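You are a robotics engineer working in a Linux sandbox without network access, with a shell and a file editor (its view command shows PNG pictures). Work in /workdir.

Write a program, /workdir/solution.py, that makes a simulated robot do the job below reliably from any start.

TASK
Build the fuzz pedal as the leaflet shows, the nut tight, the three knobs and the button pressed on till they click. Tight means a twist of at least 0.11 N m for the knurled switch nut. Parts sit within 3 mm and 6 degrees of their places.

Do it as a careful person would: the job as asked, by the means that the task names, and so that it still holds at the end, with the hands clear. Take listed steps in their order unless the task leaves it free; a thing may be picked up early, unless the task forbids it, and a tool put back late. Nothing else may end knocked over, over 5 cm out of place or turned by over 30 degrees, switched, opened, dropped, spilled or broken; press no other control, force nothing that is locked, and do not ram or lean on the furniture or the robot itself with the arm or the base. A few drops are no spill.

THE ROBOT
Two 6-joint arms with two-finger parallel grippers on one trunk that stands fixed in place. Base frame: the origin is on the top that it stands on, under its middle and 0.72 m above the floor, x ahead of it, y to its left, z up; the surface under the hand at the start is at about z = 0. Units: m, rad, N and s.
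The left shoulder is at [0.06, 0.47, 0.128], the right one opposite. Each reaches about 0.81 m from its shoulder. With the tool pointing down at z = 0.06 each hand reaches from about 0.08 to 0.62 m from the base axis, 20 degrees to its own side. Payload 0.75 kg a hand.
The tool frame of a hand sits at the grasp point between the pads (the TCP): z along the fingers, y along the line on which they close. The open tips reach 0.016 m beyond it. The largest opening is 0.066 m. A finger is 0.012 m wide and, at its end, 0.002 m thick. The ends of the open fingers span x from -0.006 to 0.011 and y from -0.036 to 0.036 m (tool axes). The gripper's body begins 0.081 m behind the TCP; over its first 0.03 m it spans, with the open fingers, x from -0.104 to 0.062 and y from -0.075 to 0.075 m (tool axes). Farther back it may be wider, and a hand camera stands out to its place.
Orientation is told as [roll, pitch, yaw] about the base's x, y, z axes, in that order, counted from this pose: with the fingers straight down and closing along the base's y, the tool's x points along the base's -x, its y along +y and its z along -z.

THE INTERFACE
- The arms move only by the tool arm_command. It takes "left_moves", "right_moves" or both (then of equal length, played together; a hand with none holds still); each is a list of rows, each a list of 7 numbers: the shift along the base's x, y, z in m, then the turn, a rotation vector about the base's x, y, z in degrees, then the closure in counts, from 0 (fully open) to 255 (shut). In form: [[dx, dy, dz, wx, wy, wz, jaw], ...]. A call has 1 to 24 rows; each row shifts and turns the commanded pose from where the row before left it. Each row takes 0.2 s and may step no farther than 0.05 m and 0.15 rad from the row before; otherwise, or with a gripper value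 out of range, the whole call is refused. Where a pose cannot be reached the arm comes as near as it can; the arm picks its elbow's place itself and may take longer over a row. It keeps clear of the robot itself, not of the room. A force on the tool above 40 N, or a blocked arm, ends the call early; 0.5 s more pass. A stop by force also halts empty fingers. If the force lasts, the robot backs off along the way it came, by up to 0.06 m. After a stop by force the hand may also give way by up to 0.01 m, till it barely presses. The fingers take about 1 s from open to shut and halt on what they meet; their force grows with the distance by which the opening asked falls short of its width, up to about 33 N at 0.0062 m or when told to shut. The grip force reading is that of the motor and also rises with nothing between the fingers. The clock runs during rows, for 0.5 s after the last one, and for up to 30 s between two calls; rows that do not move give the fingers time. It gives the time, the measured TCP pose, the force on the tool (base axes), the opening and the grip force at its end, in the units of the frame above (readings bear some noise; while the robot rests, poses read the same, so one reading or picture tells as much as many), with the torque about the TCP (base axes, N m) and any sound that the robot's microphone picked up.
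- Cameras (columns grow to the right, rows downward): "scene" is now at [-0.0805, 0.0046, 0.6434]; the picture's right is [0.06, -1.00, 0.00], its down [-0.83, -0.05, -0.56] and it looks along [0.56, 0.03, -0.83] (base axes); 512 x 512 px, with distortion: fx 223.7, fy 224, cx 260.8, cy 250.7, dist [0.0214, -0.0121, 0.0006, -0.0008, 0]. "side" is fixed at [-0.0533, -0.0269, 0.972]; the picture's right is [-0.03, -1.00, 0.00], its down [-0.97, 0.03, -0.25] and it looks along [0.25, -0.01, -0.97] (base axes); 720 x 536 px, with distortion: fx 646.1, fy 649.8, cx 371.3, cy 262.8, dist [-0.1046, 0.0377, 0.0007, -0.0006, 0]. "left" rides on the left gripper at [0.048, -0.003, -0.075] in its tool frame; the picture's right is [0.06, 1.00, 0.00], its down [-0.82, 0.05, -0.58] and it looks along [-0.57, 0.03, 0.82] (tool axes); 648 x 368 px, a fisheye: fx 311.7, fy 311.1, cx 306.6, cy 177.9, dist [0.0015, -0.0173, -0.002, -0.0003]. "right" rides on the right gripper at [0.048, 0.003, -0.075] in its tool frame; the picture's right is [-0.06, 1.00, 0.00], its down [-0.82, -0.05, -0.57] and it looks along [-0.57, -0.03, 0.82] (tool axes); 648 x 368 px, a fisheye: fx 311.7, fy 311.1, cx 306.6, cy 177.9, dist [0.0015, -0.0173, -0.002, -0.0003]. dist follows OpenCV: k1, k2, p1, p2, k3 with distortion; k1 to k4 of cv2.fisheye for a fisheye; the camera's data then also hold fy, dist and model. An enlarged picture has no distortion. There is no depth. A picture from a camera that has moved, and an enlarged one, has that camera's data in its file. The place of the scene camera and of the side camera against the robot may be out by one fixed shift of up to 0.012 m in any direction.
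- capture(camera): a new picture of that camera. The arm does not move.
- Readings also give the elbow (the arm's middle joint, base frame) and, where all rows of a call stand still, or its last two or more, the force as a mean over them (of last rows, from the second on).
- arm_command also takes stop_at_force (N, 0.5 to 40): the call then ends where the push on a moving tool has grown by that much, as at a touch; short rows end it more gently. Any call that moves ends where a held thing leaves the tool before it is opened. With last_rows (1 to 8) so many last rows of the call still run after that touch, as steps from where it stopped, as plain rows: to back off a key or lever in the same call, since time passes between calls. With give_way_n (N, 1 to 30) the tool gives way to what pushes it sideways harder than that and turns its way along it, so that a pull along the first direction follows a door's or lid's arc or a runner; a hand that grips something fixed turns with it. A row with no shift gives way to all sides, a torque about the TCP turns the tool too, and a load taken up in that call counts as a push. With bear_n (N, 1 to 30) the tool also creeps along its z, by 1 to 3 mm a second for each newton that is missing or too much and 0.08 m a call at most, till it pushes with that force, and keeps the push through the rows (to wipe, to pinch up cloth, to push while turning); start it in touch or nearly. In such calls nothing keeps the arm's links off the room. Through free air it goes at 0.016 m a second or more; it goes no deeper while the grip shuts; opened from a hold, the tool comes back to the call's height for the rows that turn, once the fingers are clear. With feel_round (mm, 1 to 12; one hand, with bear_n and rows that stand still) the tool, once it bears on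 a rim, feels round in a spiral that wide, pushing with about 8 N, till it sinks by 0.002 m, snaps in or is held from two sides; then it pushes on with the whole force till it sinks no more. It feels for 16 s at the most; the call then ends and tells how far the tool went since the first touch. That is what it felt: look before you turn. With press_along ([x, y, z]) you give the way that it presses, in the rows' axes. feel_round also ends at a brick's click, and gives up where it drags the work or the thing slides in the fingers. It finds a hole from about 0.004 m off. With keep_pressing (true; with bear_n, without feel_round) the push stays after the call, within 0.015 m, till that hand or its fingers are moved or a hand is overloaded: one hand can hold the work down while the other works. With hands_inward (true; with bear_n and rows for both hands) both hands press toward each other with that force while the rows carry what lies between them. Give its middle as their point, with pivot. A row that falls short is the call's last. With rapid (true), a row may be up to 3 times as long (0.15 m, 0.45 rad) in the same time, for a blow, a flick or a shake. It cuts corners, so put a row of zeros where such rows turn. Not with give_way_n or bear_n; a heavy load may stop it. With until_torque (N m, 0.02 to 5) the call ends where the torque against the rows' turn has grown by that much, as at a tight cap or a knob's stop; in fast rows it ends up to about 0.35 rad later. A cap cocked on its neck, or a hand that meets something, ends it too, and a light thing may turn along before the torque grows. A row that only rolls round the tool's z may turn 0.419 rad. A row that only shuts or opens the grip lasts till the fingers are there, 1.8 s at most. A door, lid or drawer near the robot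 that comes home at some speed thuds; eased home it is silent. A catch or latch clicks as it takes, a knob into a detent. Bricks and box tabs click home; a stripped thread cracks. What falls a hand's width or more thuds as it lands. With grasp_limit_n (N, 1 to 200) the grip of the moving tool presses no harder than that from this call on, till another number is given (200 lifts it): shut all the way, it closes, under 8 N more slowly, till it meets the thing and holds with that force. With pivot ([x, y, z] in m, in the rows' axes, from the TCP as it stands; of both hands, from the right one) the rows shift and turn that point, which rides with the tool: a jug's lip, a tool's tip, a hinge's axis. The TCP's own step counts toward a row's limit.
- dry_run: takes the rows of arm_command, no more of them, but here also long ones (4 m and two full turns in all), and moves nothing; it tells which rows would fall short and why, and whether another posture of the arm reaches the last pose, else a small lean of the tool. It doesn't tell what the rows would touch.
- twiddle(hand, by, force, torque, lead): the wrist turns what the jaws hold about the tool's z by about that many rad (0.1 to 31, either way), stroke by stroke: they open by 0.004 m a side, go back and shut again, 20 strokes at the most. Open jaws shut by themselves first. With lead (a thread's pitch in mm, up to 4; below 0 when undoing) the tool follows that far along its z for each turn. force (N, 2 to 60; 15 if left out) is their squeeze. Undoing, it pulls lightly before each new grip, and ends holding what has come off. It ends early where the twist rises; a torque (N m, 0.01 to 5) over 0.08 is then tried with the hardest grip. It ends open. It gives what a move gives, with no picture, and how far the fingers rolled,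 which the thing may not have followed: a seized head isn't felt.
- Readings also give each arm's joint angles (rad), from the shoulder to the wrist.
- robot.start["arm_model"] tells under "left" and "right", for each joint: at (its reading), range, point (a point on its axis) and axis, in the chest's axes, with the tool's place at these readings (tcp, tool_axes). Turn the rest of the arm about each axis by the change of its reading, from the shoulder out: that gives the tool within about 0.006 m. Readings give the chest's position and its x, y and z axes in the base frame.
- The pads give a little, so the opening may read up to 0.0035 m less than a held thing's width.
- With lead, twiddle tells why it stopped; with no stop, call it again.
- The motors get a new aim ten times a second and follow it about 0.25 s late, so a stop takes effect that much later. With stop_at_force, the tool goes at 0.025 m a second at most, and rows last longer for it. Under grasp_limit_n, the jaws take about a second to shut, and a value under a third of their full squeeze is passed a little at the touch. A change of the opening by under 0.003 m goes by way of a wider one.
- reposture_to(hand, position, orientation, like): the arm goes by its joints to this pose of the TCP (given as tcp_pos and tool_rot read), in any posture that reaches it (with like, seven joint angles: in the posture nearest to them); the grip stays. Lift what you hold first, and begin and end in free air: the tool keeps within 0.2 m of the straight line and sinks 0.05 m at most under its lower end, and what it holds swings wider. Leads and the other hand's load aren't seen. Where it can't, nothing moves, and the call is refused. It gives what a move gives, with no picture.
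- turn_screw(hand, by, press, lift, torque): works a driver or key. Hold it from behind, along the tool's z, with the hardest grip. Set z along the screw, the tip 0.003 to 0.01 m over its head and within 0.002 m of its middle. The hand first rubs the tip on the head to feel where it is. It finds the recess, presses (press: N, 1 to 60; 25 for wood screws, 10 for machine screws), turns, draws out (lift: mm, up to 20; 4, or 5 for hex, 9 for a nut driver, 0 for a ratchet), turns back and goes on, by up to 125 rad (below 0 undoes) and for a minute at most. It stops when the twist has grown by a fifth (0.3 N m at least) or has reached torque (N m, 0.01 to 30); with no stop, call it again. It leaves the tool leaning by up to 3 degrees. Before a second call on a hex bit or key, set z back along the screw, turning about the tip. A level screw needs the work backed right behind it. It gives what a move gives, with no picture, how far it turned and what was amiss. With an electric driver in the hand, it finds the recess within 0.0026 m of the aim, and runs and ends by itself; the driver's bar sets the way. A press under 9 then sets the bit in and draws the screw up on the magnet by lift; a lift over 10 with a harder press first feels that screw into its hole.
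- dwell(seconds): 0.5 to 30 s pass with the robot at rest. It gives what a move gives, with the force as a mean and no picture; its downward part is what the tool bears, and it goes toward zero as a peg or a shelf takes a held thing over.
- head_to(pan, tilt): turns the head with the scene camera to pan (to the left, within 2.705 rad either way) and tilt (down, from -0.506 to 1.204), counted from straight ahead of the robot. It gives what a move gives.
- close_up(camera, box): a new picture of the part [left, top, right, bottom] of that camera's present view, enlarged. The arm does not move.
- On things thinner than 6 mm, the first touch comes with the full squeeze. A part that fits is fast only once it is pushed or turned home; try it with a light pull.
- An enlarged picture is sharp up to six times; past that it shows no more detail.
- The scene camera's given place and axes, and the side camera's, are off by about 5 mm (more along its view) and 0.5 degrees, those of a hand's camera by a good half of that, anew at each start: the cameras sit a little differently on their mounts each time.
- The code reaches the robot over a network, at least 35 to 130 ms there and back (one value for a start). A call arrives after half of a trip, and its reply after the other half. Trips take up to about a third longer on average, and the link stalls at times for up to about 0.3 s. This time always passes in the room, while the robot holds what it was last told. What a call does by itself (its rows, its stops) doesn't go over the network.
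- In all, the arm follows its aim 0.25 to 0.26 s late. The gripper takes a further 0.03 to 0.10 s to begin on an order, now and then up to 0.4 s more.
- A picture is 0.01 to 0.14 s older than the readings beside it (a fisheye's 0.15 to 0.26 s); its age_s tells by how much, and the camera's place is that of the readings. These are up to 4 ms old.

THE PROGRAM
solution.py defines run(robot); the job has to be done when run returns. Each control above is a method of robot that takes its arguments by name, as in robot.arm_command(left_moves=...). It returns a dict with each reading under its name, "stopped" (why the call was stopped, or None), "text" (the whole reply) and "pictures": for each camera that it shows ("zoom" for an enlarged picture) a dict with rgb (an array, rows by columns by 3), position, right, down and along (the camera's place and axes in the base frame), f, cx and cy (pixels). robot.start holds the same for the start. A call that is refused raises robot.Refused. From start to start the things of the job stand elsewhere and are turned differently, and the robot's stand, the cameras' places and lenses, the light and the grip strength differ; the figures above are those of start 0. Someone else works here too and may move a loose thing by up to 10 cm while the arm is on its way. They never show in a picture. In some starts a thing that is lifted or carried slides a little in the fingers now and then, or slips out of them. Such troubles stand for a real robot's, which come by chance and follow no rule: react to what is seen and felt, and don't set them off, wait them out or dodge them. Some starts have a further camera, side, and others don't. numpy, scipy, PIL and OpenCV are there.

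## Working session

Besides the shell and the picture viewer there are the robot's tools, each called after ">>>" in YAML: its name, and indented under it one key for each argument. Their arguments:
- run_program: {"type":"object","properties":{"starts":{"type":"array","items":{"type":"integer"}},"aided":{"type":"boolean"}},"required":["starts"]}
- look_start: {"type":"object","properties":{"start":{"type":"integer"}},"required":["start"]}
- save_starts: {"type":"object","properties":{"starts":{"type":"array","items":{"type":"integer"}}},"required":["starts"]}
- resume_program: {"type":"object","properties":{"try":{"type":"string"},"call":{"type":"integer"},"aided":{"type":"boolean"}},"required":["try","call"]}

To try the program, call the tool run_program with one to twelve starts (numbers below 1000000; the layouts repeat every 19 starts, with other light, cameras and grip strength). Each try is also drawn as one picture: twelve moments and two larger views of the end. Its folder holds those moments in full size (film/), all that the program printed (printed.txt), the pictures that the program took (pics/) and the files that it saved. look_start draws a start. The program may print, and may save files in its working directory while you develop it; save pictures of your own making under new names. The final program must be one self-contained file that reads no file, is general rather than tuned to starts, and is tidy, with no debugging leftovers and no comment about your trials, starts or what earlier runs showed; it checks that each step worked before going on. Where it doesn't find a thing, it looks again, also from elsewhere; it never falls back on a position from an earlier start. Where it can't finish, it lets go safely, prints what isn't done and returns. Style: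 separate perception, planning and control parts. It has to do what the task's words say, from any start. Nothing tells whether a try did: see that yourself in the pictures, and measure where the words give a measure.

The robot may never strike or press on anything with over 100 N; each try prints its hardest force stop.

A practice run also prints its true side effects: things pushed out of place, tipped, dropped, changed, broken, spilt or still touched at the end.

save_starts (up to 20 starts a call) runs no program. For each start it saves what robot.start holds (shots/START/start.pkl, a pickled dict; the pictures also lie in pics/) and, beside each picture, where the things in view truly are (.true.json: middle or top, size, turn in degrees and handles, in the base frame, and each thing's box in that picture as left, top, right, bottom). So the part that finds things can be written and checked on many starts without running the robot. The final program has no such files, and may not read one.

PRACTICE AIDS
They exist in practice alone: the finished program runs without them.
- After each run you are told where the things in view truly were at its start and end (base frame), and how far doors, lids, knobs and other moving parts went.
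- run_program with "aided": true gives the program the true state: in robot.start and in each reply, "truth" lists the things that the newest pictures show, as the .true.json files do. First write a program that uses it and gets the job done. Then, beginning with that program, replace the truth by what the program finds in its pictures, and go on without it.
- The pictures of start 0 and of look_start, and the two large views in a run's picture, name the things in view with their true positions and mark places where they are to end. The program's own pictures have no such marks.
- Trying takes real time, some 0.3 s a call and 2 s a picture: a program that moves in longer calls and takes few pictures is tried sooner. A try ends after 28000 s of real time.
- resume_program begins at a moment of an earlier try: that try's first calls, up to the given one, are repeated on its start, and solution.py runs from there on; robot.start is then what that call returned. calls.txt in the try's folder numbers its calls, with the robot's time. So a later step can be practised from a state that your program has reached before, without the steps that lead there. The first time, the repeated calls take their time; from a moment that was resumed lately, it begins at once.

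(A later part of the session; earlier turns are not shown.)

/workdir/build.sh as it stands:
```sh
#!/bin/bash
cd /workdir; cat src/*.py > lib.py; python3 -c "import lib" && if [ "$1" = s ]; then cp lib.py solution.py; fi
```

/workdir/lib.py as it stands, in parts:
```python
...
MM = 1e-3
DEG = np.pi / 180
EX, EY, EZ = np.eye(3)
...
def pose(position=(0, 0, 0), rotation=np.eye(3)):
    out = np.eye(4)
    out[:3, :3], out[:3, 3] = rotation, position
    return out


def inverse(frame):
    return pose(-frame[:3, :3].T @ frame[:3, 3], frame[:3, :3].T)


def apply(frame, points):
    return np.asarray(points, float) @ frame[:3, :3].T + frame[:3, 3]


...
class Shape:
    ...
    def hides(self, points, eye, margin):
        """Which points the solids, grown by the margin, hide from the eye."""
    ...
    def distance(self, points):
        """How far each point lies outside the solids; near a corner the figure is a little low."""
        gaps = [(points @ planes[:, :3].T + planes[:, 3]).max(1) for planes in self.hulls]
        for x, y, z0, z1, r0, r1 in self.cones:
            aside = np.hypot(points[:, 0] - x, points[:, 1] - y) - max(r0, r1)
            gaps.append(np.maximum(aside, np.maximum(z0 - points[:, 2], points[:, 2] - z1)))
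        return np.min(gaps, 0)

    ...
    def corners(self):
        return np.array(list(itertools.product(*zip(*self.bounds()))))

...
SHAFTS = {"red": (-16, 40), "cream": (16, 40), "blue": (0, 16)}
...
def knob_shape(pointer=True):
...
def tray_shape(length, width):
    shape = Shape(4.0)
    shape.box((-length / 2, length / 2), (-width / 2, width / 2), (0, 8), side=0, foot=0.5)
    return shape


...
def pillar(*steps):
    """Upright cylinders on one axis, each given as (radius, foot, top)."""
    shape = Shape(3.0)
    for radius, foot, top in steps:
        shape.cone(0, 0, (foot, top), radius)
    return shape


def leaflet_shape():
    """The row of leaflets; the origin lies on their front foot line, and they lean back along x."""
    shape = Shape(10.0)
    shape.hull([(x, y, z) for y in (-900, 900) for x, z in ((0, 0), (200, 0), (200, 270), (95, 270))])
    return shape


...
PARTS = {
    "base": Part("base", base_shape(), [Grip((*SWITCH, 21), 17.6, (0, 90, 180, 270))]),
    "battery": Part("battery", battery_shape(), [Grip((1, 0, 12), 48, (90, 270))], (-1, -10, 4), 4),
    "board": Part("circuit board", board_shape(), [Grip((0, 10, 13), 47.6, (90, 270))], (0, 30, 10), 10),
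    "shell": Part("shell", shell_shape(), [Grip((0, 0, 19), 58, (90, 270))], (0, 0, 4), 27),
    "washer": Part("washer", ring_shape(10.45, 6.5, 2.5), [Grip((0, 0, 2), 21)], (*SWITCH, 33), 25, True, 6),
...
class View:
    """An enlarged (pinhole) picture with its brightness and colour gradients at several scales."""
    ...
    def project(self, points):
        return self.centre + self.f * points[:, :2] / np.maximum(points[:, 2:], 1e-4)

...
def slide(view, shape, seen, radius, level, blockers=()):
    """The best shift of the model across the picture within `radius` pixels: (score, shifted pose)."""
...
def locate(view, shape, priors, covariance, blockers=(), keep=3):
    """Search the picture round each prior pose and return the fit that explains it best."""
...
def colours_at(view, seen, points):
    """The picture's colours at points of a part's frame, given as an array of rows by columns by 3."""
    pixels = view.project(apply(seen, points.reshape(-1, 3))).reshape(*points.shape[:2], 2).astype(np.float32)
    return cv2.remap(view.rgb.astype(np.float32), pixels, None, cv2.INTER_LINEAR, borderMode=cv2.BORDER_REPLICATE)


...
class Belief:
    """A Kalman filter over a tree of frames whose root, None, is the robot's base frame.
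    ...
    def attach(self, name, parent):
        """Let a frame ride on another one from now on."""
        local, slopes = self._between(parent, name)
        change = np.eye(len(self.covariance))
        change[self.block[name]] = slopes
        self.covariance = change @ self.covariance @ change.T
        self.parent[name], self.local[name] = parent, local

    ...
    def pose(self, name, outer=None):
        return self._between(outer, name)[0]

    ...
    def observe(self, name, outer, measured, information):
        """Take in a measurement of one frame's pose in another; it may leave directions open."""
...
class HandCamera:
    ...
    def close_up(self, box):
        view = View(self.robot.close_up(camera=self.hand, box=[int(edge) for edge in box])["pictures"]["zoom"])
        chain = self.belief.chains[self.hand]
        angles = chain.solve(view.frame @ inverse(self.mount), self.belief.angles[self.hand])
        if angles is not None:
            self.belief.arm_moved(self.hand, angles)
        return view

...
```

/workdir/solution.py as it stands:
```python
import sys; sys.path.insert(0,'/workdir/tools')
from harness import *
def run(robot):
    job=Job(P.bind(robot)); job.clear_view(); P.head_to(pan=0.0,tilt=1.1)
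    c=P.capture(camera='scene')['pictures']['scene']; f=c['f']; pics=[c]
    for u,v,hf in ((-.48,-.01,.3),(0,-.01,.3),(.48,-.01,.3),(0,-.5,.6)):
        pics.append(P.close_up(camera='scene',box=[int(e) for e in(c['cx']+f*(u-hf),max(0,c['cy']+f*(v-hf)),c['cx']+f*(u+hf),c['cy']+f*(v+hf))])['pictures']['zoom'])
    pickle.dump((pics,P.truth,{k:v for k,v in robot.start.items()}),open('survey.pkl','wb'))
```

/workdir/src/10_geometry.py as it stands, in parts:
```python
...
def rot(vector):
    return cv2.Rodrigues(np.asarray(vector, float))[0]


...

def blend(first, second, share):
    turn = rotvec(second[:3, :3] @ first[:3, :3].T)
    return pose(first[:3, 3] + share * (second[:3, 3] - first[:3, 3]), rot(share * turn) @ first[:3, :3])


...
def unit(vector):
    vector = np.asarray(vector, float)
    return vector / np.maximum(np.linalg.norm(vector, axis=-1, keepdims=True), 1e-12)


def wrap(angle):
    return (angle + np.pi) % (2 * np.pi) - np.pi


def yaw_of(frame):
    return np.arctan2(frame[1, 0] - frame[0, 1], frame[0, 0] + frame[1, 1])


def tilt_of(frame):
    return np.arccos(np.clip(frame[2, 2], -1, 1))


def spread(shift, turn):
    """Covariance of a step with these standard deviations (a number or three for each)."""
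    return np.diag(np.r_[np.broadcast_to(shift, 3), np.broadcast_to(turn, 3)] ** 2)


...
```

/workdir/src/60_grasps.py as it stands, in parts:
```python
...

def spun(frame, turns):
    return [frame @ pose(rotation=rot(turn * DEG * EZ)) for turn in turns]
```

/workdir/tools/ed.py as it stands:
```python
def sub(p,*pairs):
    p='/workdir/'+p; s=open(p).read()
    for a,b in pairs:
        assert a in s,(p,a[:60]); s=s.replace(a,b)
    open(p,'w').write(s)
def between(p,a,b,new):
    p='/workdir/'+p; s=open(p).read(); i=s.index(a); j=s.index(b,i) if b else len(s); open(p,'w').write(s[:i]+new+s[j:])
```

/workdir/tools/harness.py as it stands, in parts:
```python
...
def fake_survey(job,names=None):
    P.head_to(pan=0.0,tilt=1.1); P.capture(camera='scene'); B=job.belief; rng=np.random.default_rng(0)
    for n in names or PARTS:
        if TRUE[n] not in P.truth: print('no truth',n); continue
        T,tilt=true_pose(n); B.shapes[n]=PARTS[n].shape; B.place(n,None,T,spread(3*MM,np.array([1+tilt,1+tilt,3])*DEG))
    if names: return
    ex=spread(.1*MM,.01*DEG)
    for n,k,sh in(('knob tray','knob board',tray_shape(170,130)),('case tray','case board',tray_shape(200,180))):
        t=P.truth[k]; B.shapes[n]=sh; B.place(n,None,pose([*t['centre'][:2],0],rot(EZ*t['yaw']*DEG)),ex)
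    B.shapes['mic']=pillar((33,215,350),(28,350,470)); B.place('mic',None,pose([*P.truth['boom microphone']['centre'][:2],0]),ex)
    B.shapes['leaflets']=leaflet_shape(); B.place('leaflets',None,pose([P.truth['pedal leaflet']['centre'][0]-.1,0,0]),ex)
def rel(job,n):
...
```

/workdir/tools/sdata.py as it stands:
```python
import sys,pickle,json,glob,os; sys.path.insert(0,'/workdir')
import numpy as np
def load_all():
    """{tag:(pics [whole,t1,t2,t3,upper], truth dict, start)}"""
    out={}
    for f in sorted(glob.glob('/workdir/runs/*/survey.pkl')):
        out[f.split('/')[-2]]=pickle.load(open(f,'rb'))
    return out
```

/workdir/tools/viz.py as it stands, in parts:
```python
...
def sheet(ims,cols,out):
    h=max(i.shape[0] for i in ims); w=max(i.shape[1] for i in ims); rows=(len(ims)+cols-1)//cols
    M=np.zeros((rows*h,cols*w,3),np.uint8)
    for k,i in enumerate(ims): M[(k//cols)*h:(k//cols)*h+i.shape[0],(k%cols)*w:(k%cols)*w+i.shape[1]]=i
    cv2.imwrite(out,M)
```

View /workdir/v/a.jpg

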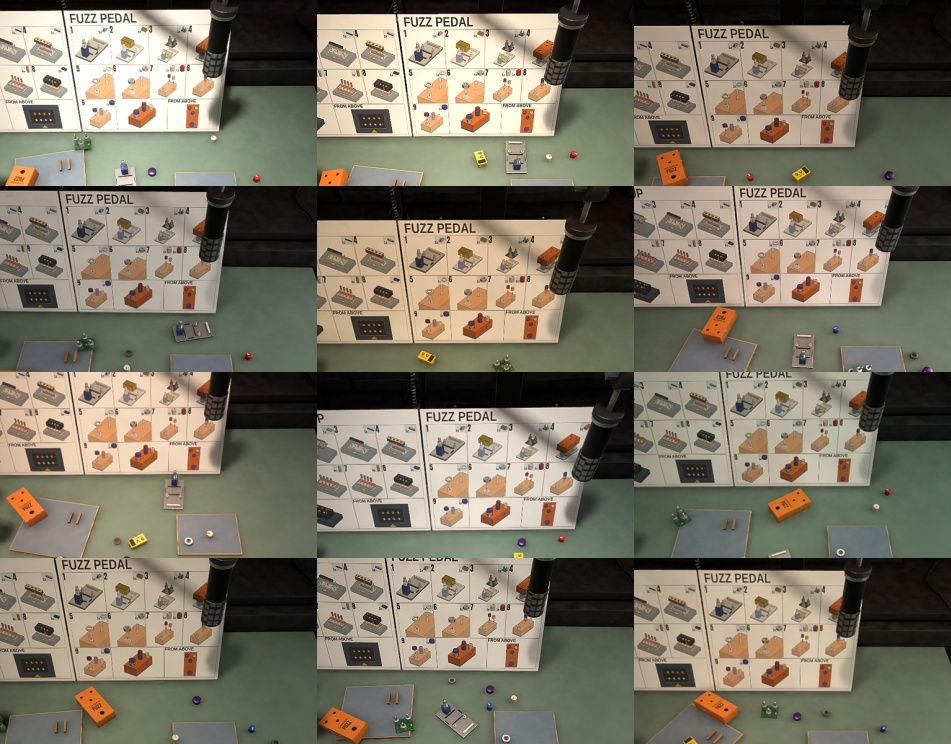

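```bash
cd /workdir; cat > src/40_survey.py <<'E'
# ======================================================================================
# Perception: the table as the scene camera sees it
# ======================================================================================

class TableMap:
    """Pictures laid flat on the table, in colours relative to the mat; rows run along x, columns along y."""

    CELL, LOW, SIZE, HEIGHT = 1.0 * MM, np.array([0.03, -0.5]), (540, 1040), 8 * MM

    def __init__(self, views, camera):
        self.views, self.camera = views, camera
        cells = self.place(np.indices(self.SIZE).reshape(2, -1).T)
        in_camera = apply(inverse(camera), cells)
        light, inset = np.zeros((*self.SIZE, 3), np.float32), np.zeros(self.SIZE)
        for view in views:
            pixels = view.project(in_camera).reshape(*self.SIZE, 2).astype(np.float32)
            depth = np.minimum(pixels, view.size - 1 - pixels).min(2)
            colours = cv2.remap(np.log(view.rgb.astype(np.float32) + 10), pixels, None, cv2.INTER_LINEAR)
            light[depth > inset], inset = colours[depth > inset], np.maximum(inset, depth)
        self.known = inset > 0
        self.colour = self.against_mat(cv2.GaussianBlur(light, (0, 0), 0.8))

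    def place(self, cells):
        cells = np.atleast_2d(cells)
        return np.c_[self.LOW + cells * self.CELL, np.full(len(cells), self.HEIGHT)]

    def cells(self, points):
        """Where points above the table show in the map."""
        eye = self.camera[:3, 3]
        flat = eye[:2] + (points[:, :2] - eye[:2]) * (eye[2] - self.HEIGHT) / (eye[2] - points[:, 2:])
        return (flat - self.LOW) / self.CELL

    def against_mat(self, light):
        """Redness, blueness and brightness (as logarithms) less those of the mat nearby."""
        colour = np.dstack([light[..., 0] - light[..., 1], light[..., 2] - light[..., 1], light[..., 1]])
        coarse, known = colour[::4, ::4], self.known[::4, ::4]
        greenness = -coarse[..., :2].sum(2)
        usual = np.median(coarse[known & (greenness > np.percentile(greenness[known], 50))], 0)
        mat = np.broadcast_to(usual, coarse.shape)
        for tolerance, reach in (((0.07, 0.07, 0.6), 20), ((0.045, 0.045, 0.35), 12)):
            weight = cv2.erode((known & np.all(np.abs(coarse - mat) < tolerance, 2)).astype(np.float32), np.ones((3, 3)))
            mat = ((cv2.GaussianBlur(coarse * weight[..., None], (0, 0), reach) + 1e-3 * mat)
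                   / (cv2.GaussianBlur(weight, (0, 0), reach)[..., None] + 1e-3))
        return colour - cv2.resize(mat.astype(np.float32), self.SIZE[::-1])


E
./build.sh; cat > tools/t_col.py <<'E'
import sys; sys.path.insert(0,'/workdir/tools')
from sdata import *; from viz import *
np.set_printoptions(linewidth=200,suppress=True,precision=2)
TRUE={'base':'pedal base','battery':'block battery','board':'circuit board','shell':'pedal shell','washer':'nylon washer','nut':'knurled switch nut','button':'footswitch button','red':'red pedal knob','cream':'cream pedal knob','blue':'blue pedal knob','tray':'knob board'}
D=load_all(); ims=[]; rows={n:[] for n in TRUE}
for k,(pics,T,st) in D.items():
    V=[View(p) for p in pics[1:4]]; M=TableMap(V,V[0].frame)
    im=np.clip(np.exp(np.dstack([M.colour[...,2]+M.colour[...,1],M.colour[...,2],M.colour[...,2]+M.colour[...,0]]))*90,0,255).astype(np.uint8)
    ims.append(cv2.resize(im[::-1,::-1],None,fx=.45,fy=.45,interpolation=cv2.INTER_AREA)); row=[]
    for n,t in TRUE.items():
        c=M.cells(np.array([T[t]['centre']]))[0].round().astype(int)
        P=cv2.resize(im[max(c[0]-30,0):c[0]+30,c[1]-30:c[1]+30][::-1,::-1],(80,80)); row.append(P)
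    rows[k]=row
sheet(ims[:4],2,'/workdir/v/a.jpg'); sheet(sum([rows[k] for k in D],[]),11,'/workdir/v/b.png')
E
python3 tools/t_col.py
```

```text
(no output)
```

View /workdir/v/b.png

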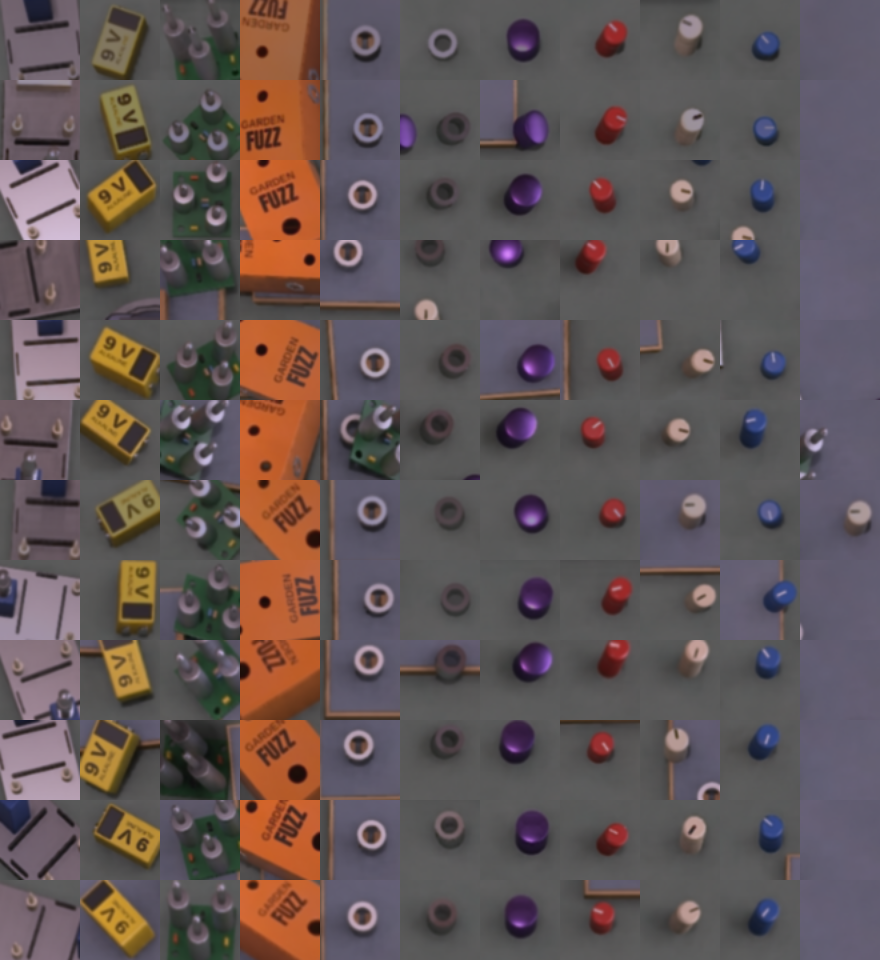

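```bash
cd /workdir; cat > tools/t_col2.py <<'E'
import sys; sys.path.insert(0,'/workdir/tools')
from sdata import *; from viz import *
np.set_printoptions(linewidth=200,suppress=True,precision=2)
TRUE={'base':'pedal base','battery':'block battery','board':'circuit board','shell':'pedal shell','washer':'nylon washer','nut':'knurled switch nut','button':'footswitch button','red':'red pedal knob','cream':'cream pedal knob','blue':'blue pedal knob','tray':'knob board'}
def rel(rgb): r,g,b=np.log(np.array(rgb)/90.); return np.array([r-g,b-g,g])
G={'base':(140,120,135),'battery':(200,160,25),'board':(35,70,45),'shell':(220,100,35),'washer':(190,170,185),'nut':(85,70,75),'button':(70,30,100),'red':(160,35,35),'cream':(200,165,150),'blue':(40,65,135),'tray':(105,100,125)}
D=load_all(); S={n:[] for n in G}; W=[]
for k,(pics,T,st) in D.items():
    V=[View(p) for p in pics[1:4]]; M=TableMap(V,V[0].frame)
    for n,t in TRUE.items():
        c=M.cells(np.array([T[t]['centre']]))[0].round().astype(int); r=22 if n not in('base','shell') else 30
        P=M.colour[max(c[0]-r,0):c[0]+r,c[1]-r:c[1]+r].reshape(-1,3); m=rel(G[n])
        for it in range(4):
            d=(((P-m)*(1,1,.25))**2).sum(1); q=P[np.argsort(d)[:{'base':1500,'shell':1000,'battery':500,'board':400,'tray':1000}.get(n,130)]]; m=np.median(q,0)
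        S[n].append(q)
    c=M.cells(apply(pose(T['knob board']['centre'],rot(EZ*T['knob board']['yaw']*DEG)),[(0,.064,0)]))[0].round().astype(int)
    P=M.colour[c[0]-22:c[0]+22,c[1]-20:c[1]+20].reshape(-1,3); W.append(P[np.argsort(-(P[:,0]-P[:,1]))[:60]])
S['wood']=W
for n in S:
    m=np.array([np.median(q,0) for q in S[n]]); A=np.vstack(S[n])
    print(f'{n:8s}',A.mean(0),'sd',A.std(0),'medians',m.min(0),m.max(0),'corr',np.corrcoef(A.T)[[0,0,1],[1,2,2]])
E
python3 tools/t_col2.py
```

```text
base     [0.15 0.1  0.21] sd [0.02 0.01 0.22] medians [ 0.12  0.08 -0.06] [0.19 0.12 0.62] corr [-0.66 -0.58  0.43]
battery  [ 0.22 -0.81  0.37] sd [0.08 0.27 0.13] medians [ 0.06 -1.11  0.27] [ 0.29 -0.23  0.5 ] corr [-0.9   0.27 -0.33]
board    [-0.37 -0.28 -0.44] sd [0.12 0.09 0.25] medians [-0.5  -0.35 -1.14] [-0.17 -0.1  -0.23] corr [0.82 0.07 0.28]
shell    [ 0.68 -0.72  0.08] sd [0.06 0.09 0.04] medians [ 0.49 -0.83  0.03] [ 0.73 -0.46  0.12] corr [-0.87 -0.09  0.16]
washer   [0.11 0.11 0.48] sd [0.03 0.03 0.13] medians [0.05 0.08 0.29] [0.15 0.19 0.6 ] corr [-0.88  0.33 -0.42]
nut      [ 0.17  0.07 -0.25] sd [0.05 0.02 0.16] medians [ 0.05  0.04 -0.41] [0.25 0.1  0.13] corr [ 0.19 -0.44 -0.16]
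button   [ 0.58  0.82 -1.01] sd [0.04 0.03 0.24] medians [ 0.49  0.81 -1.34] [ 0.61  0.83 -0.53] corr [0.21 0.02 0.08]
red      [ 1.18  0.   -0.78] sd [0.09 0.03 0.23] medians [ 1.05 -0.06 -1.37] [ 1.28  0.04 -0.52] corr [-0.21 -0.27  0.85]
cream    [ 0.16 -0.04  0.4 ] sd [0.04 0.03 0.22] medians [ 0.05 -0.09 -0.05] [0.2  0.   0.57] corr [-0.62  0.38  0.4 ]
blue     [-0.24  0.56 -0.25] sd [0.08 0.07 0.15] medians [-0.31  0.44 -0.55] [-0.09  0.62 -0.05] corr [-0.82  0.46 -0.02]
tray     [0.05 0.19 0.04] sd [0.01 0.01 0.02] medians [ 0.04  0.18 -0.01] [0.06 0.2  0.07] corr [0.38 0.17 0.46]
wood     [ 0.2  -0.07  0.04] sd [0.02 0.02 0.04] medians [ 0.18 -0.1   0.02] [ 0.23 -0.05  0.08] corr [0.12 0.68 0.35]
```

```bash
cd /workdir; python3 - <<'E'
import sys; sys.path.insert(0,'tools')
from ed import *
sub('src/40_survey.py',('''class TableMap:''','''# Redness, blueness and brightness against the green mat (logarithms), and how much each may differ.
COLOURS = {
    "mat": ((0, 0, -0.2), (0.06, 0.06, 0.6)),
    "tray": ((0.05, 0.19, 0), (0.04, 0.045, 0.3)),
    "base": ((0.14, 0.1, 0.3), (0.05, 0.04, 0.5)),
    "battery": ((0.22, -0.8, 0.35), (0.14, 0.4, 0.4)),
    "board": ((-0.37, -0.28, -0.5), (0.15, 0.15, 0.6)),
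    "shell": ((0.68, -0.7, 0), (0.17, 0.25, 0.5)),
    "washer": ((0.11, 0.11, 0.5), (0.06, 0.05, 0.25)),
    "nut": ((0.15, 0.07, -0.15), (0.07, 0.04, 0.45)),
    "red": ((1.15, 0, -0.8), (0.3, 0.15, 0.6)),
    "cream": ((0.15, -0.04, 0.4), (0.08, 0.06, 0.3)),
    "blue": ((-0.22, 0.55, -0.3), (0.15, 0.15, 0.4)),
    "button": ((0.56, 0.8, -0.9), (0.15, 0.15, 0.8)),
}
LARGE = ("shell", "base", "board", "battery")
SMALL = ("button", "red", "blue", "washer", "cream", "nut")


def tones(light):
    return np.stack([light[..., 0] - light[..., 1], light[..., 2] - light[..., 1], light[..., 1]], -1)


class TableMap:'''),
('''        colour = np.dstack([light[..., 0] - light[..., 1], light[..., 2] - light[..., 1], light[..., 1]])
''','''        colour = tones(light)
'''),
('''self.SIZE[::-1])

''','''self.SIZE[::-1])

    def likeness(self, name):
        usual, tolerance = np.float32(COLOURS[name])
        return self.known * np.exp(-0.25 * (((self.colour - usual) / tolerance) ** 2).sum(2) ** 2)

    def spots(self, name, count):
        """The likeliest places of a part by colour and size: (likeness, point on the map's plane)."""
        like = self.likeness(name)
        size = np.ptp(PARTS[name].shape.corners(), axis=0)[:2].min() / self.CELL
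        if name in LARGE:
            response = cv2.GaussianBlur(like, (0, 0), 0.3 * size)
        else:
            radius = np.hypot(*np.mgrid[-22:23, -22:23]) / (size / 2)
            body = (radius < 1) & (radius > 0.6 * (name in ("washer", "nut")))
            rest = ~body & (np.abs(radius - 1.2) > 0.2) & (radius < 1.8)
            response = cv2.filter2D(like, -1, np.float32(body / body.sum() - rest / rest.sum()))
        peaks = np.argwhere((response == cv2.dilate(response, np.ones((25, 25)))) & (response > 0.08))
        strengths = response[tuple(peaks.T)]
        return [(strengths[k], self.place(peaks[k])[0]) for k in np.argsort(-strengths)[:count]]

    def trays(self):
        """The middle, turn and size (mm) of each grey tray."""
        grey = cv2.morphologyEx(np.uint8(self.likeness("tray") > 0.4), cv2.MORPH_OPEN, np.ones((7, 7)))
        for outline in cv2.findContours(grey, cv2.RETR_EXTERNAL, cv2.CHAIN_APPROX_SIMPLE)[0]:
            if cv2.contourArea(outline) > 5000:
                middle, size, turn = cv2.minAreaRect(outline[:, 0, ::-1].copy())
                yield self.place(np.array(middle))[0], turn * DEG, np.array(size) + 8

    def back_edge(self):
        """How far ahead the mat is free: up to the leaflets, or else as far as the map goes."""
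        share = (self.likeness("mat") > 0.3)[:, 480:900].mean(1)
        covered = np.flatnonzero((share < 0.12) & (np.arange(len(share)) > 280))
        return self.place(np.array([covered[0] if len(covered) else len(share), 520]))[0]

    def view_of(self, point):
        """The picture that has the point farthest from its border."""
        seen = apply(inverse(self.camera), [point])
        return max(self.views, key=lambda view: np.minimum(view.project(seen), view.size - view.project(seen)).min())

    def raised(self, point, height):
        """The place at this height that shows where a point of the map's plane does."""
        eye = self.camera[:3, 3]
        return eye + (point - eye) * (eye[2] - height) / (eye[2] - point[2])


class Survey:
    """Finds things on the table, mainly with the scene camera, and enters them in the belief."""

    NAME = "scene camera"

    def __init__(self, robot, belief):
        self.robot, self.belief = robot, belief
        robot.head_to(pan=0.0, tilt=1.1)
        self.whole = View(robot.capture(camera="scene")["pictures"]["scene"])
        belief.place(self.NAME, None, self.whole.frame, spread(8 * MM, 0.5 * DEG))
        self.back, self.mistaken = np.inf, []

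    def picture(self, points):
        """An enlarged picture that takes in these points."""
        pixels = self.whole.project(apply(inverse(self.whole.frame), points))
        box = np.clip([pixels.min(0), pixels.max(0)], 0, self.whole.size - 1)
        return View(self.robot.close_up(camera="scene", box=[int(edge) for edge in box.ravel()])["pictures"]["zoom"])

    def table_map(self):
        views = [self.picture([(x, y + side, 0) for x in xs for side in (-0.17, 0.17)])
                 for xs in ((0.02, 0.32), (0.22, 0.6)) for y in (-0.33, -0.1, 0.13, 0.36)]
        return TableMap(views, self.belief.pose(self.NAME))

    def enter(self, name, shape, frame, covariance, camera, height_doubt):
        """Enter a thing as seen from a camera, whose errors it shares; its distance follows from its height."""
        seen = inverse(self.belief.pose(camera)) @ frame
        sight = np.r_[unit(seen[:3, :3].T @ seen[:3, 3]), 0, 0, 0]
        self.belief.shapes[name] = shape
        self.belief.place(name, camera, seen, covariance + 0.1 ** 2 * np.outer(sight, sight))
        self.belief.attach(name, None)
        upward = np.r_[frame[2, :3], 0, 0, 0]
        self.belief.observe(name, None, frame, np.outer(upward, upward) / height_doubt ** 2)

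    def furnish(self, table):
        """Enter what stays where it is: the trays, the leaflets and the microphone."""
        close = spread(1 * MM, 0.01 * DEG)
        for k, (middle, turn, size) in enumerate(table.trays()):
            self.enter(f"tray {k}", tray_shape(*size), pose(middle * (1, 1, 0), rot(turn * EZ)), close, self.NAME, 1 * MM)
        edge = table.raised(table.back_edge(), 0.0)
        self.enter("leaflets", leaflet_shape(), pose(edge), close, self.NAME, 1 * MM)
        self.back = edge[0]
        self.enter("microphone", pillar((38, 212, 350), (35, 350, 480)), pose(self.microphone()), close, self.NAME, 1 * MM)

    def microphone(self):
        """The spot under the microphone: a dark rod that hangs in front of the bright leaflets."""
        view = self.picture([(self.back + x, y, z) for x in (-0.1, 0) for y in (-0.35, 0.35) for z in (0.15, 0.36)])
        spots = np.array([(x, y, 0) for x in self.back - np.arange(0, 0.08, 0.004) for y in np.arange(-0.35, 0.35, 0.004)])

        def light(offsets):
            points = spots[:, None] + np.array(offsets) * MM
            return np.log(colours_at(view, inverse(self.belief.pose(self.NAME)), points)[..., 1] + 10)

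        inside = light([(0, y, z) for y in (-15, 0, 15) for z in (215, 235, 260, 290, 320)])
        below = light([(0, y, z) for y in (-10, 0, 10) for z in (185, 195)])
        beside = np.maximum(*(light([(0, y, z) for z in (235, 250, 265, 280)]).mean(1) for y in (-31, 31)))
        return spots[np.argmax(below.mean(1) + beside - inside.mean(1) - np.percentile(inside, 85, axis=1))]

    def floor_at(self, point):
        """The height of what lies under a point: a tray's top or the mat."""
        for name, shape in self.belief.shapes.items():
            if name.startswith("tray") and shape.distance(apply(inverse(self.belief.pose(name)), [(*point[:2], 4 * MM)])) < 0:
                return 8 * MM
        return 0.0

    def is_free(self, table, point, name):
        """Whether a spot of the map can show this part rather than something known to be there."""
        for other, shape in self.belief.shapes.items():
            if other in PARTS and other != name and not (other in SMALL and name in LARGE):
                back = inverse(self.belief.pose(other))
                if shape.hides(apply(back, [table.raised(point, -0.01)]), apply(back, table.camera[:3, 3]), 2 * MM)[0]:
                    return False
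        return (table.raised(point, 0.03)[0] < self.back - 0.005 and np.hypot(*point[:2]) > 0.06
                and all(np.hypot(*(point - place)[:2]) > 0.02 for other, place in self.mistaken if other == name))

    def fit_large(self, table, name, point):
        """The best fit of a large part's edges at a spot, whichever way it is turned."""
        shape, view, back = PARTS[name].shape, table.view_of(point), inverse(table.camera)
        lift = 0.5 * self.floor_at(point) + 2 * MM
        middle = table.raised(point, lift + {"shell": 0.024, "battery": 0.014}.get(name, 0.003)) * (1, 1, 0) + lift * EZ
        radius = 0.3 * np.ptp(shape.corners(), axis=0).max() * view.f / np.linalg.norm(middle - table.camera[:3, 3])
        slid = [slide(view, shape, back @ frame, radius, 0) for frame in spun(pose(middle), range(0, 360, 8))]
        tilt = 0.5 if name == "base" else 4 if name == "shell" else 8
        covariance = spread(3 * MM, np.array([tilt, tilt, 3]) * DEG)
        fits = [locate(view, shape, [seen], covariance, keep=2) for _, seen in sorted(slid, key=lambda entry: -entry[0])[:5]]
        return max(fits, key=lambda fit: fit.score)

    def find(self, table, name, camera=NAME):
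        """Enter a part where the map shows it; returns whether it does."""
        spots = [spot for spot in table.spots(name, 12) if self.is_free(table, spot[1], name)]
        spots = [point for strength, point in spots[:3] if strength > max(0.6 * spots[0][0], 0.15)]
        if not spots:
            return False
        if name in LARGE:
            fit = max((self.fit_large(table, name, point) for point in spots), key=lambda fit: fit.score)
            if fit.score < 0.35:
                return False
            frame = table.camera @ fit.seen
            height = 0.0 if name == "base" else self.floor_at(frame[:3, 3]) / 2 + 3 * MM
            frame[:3, 3] = table.raised(frame[:3, 3], height)
            self.enter(name, PARTS[name].shape, frame, spread(2 * MM, np.array([7, 7, 4]) * DEG), camera, 5 * MM)
        else:
            shape = knob_shape(pointer=False) if name in SHAFTS else PARTS[name].shape
            height = self.floor_at(spots[0]) * (2 if name == "washer" else 1)
            place = table.raised(spots[0], height + 1.3 * shape.middle()[2]) * (1, 1, 0) + height * EZ
            self.enter(name, shape, pose(place), spread(2.5 * MM, np.array([9, 9, 1]) * DEG), camera, 4 * MM)
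        return True

'''))
E
sed -i 's/^def spun(frame, turns):/def _spun_removed():/' src/60_grasps.py; python3 - <<'E'
import sys; sys.path.insert(0,'/workdir/tools')
from ed import *
between('src/60_grasps.py','def _spun_removed',None,'')
sub('src/10_geometry.py',('def blend(','''def spun(frame, turns):
    """The frame turned about its own z by each of these angles (degrees)."""
    return [frame @ pose(rotation=rot(turn * DEG * EZ)) for turn in turns]


def blend('''))
E
./build.sh; cat > tools/t_survey.py <<'E'
import sys,time; sys.path.insert(0,'/workdir/tools')
from sdata import *; from viz import *
np.set_printoptions(linewidth=200,suppress=True,precision=2)
TRUE={'base':'pedal base','battery':'block battery','board':'circuit board','shell':'pedal shell','washer':'nylon washer','nut':'knurled switch nut','button':'footswitch button','red':'red pedal knob','cream':'cream pedal knob','blue':'blue pedal knob'}
D=load_all()
for k,(pics,T,st) in D.items():
    if sys.argv[1:] and not any(a in k for a in sys.argv[1:]): continue
    t0=time.time(); S=Survey.__new__(Survey); B=S.belief=Belief(); S.back=np.inf; S.mistaken=[]
    V=[View(p) for p in pics[1:-1]]; B.place(S.NAME,None,V[0].frame,spread(8*MM,.5*DEG)); S.picture=lambda pts:View(pics[-1])
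    M=TableMap(V,V[0].frame); S.furnish(M); E={}; bad=[]
    for n in LARGE+SMALL:
        if not S.find(M,n): bad.append(n+' missing'); continue
        F=B.pose(n); t=T[TRUE[n]]; E[n]=(apply(F,PARTS[n].shape.middle())-t['centre'])[:2]*1000
        if n in LARGE:
            dy=wrap(yaw_of(F)-t['yaw']*DEG)/DEG; dt=tilt_of(F)/DEG-t['tilt']
            if abs(dy)>6 or abs(dt)>10: bad.append(f'{n} yaw {dy:.0f} tilt {tilt_of(F)/DEG:.0f}/{t["tilt"]}')
    m=np.median(list(E.values()),0)
    bad+=[f'{n} {(e-m).round()}' for n,e in E.items() if np.hypot(*(e-m))>6]
    lf=T.get('pedal leaflet',T.get('pickup leaflet'))['centre'][0]-.097
    tr=[(np.ptp(B.shapes[n].corners(),axis=0)[:2]*1000).round().astype(int).tolist() for n in B.shapes if n.startswith('tray')]
    print(k,f'{time.time()-t0:.0f}s off',m.round(),'back',round((S.back-lf)*1000-m[0]),'mic',((B.pose('microphone')[:2,3]-T['boom microphone']['centre'][:2])*1000-m).round(),tr,bad)
E
python3 tools/t_survey.py
```

```text
021_start10 4s off [-0. -2.] back 7 mic [-22. -52.] [[181, 200], [172, 131]] ['red [ 1. -7.]', 'washer [-117.   71.]', 'cream [ 5. -5.]', 'nut [ 371. -177.]']
021_start11 6s off [-6. -5.] back 4 mic [19. -7.] [[130, 171], [202, 182]] ['battery yaw 176 tilt 28/0', 'shell [-0.  7.]', 'battery [6. 1.]', 'washer [262. 285.]', 'nut [-0. -7.]']
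021_start12 4s off [ 4. -2.] back 3 mic [ 6. -8.] [[168, 128], [179, 199]] []
021_start13 4s off [23.  9.] back 8 mic [-25. -55.] [[169, 130], [181, 198]] ['base yaw -104 tilt 1/0', 'base [119.  50.]', 'red [-7. -3.]']
021_start14 3s off [ -3. -10.] back 5 mic [0. 6.] [[131, 172], [181, 201]] ['cream [ 1. -7.]']
021_start15 3s off [9. 4.] back 4 mic [23. -2.] [[170, 130], [202, 181]] ['shell [0. 6.]']
021_start16 3s off [ 5. -9.] back 4 mic [-25. -49.] [[170, 130], [198, 180]] []
021_start17 4s off [  2. -13.] back 2 mic [13. -1.] [[171, 130], [179, 199]] ['blue [ 4. -8.]']
021_start4 3s off [13. -7.] back 6 mic [-23. -45.] [[199, 180], [130, 170]] ['cream [ 6. -6.]', 'nut [-196.  233.]']
021_start5 2s off [10.  2.] back 7 mic [ -6. -52.] [[132, 173], [183, 204]] ['board missing', 'battery [-6.  8.]', 'blue [ 5. -7.]', 'nut [ 4. -9.]']
021_start6 3s off [ 6. -9.] back 7 mic [-26. -53.] [[181, 201], [170, 130]] ['red [-7. -1.]']
021_start9 3s off [ 2. -1.] back 3 mic [-14. -53.] [[169, 128], [201, 180]] []
```

```bash
cd /workdir; cat > tools/t_dbg.py <<'E'
import sys; sys.path.insert(0,'/workdir/tools')
from sdata import *; from viz import *
D=load_all(); ims=[]
for a in sys.argv[1:]:
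    k,n=a.split(':'); pics,T,st=[D[q] for q in D if q.endswith(k)][-1]
    V=[View(p) for p in pics[1:-1]]; M=TableMap(V,V[0].frame)
    im=np.clip(np.exp(np.dstack([M.colour[...,2]+M.colour[...,1],M.colour[...,2],M.colour[...,2]+M.colour[...,0]]))*90,0,255).astype(np.uint8)
    L=M.likeness(n); im[...,1]=np.maximum(im[...,1],(L*255).astype(np.uint8)); sp=M.spots(n,5)
    for s,p in sp:
        c=M.cells(p[None])[0].astype(int); cv2.circle(im,(int(c[1]),int(c[0])),22,(0,0,255),2)
    print(a,[(round(float(s),2),p[:2].round(3).tolist()) for s,p in sp])
    ims.append(cv2.resize(im[::-1,::-1],None,fx=.48,fy=.48,interpolation=cv2.INTER_AREA))
sheet(ims,2,'/workdir/v/a.jpg')
E
python3 tools/t_dbg.py t13:base t5:board t11:washer t4:nut
```

```text
t13:base [(0.76, [0.499, -0.03]), (0.74, [0.498, -0.147]), (0.72, [0.5, 0.139]), (0.7, [0.502, 0.539]), (0.7, [0.501, 0.28])]
t5:board [(0.14, [0.288, 0.439])]
t11:washer [(0.41, [0.512, -0.131]), (0.4, [0.461, 0.158]), (0.4, [0.512, -0.193]), (0.4, [0.51, 0.254]), (0.39, [0.461, 0.207])]
t4:nut [(0.38, [0.056, 0.012]), (0.37, [0.055, -0.021]), (0.36, [0.268, 0.017]), (0.32, [0.251, 0.01]), (0.3, [0.267, 0.055])]
```

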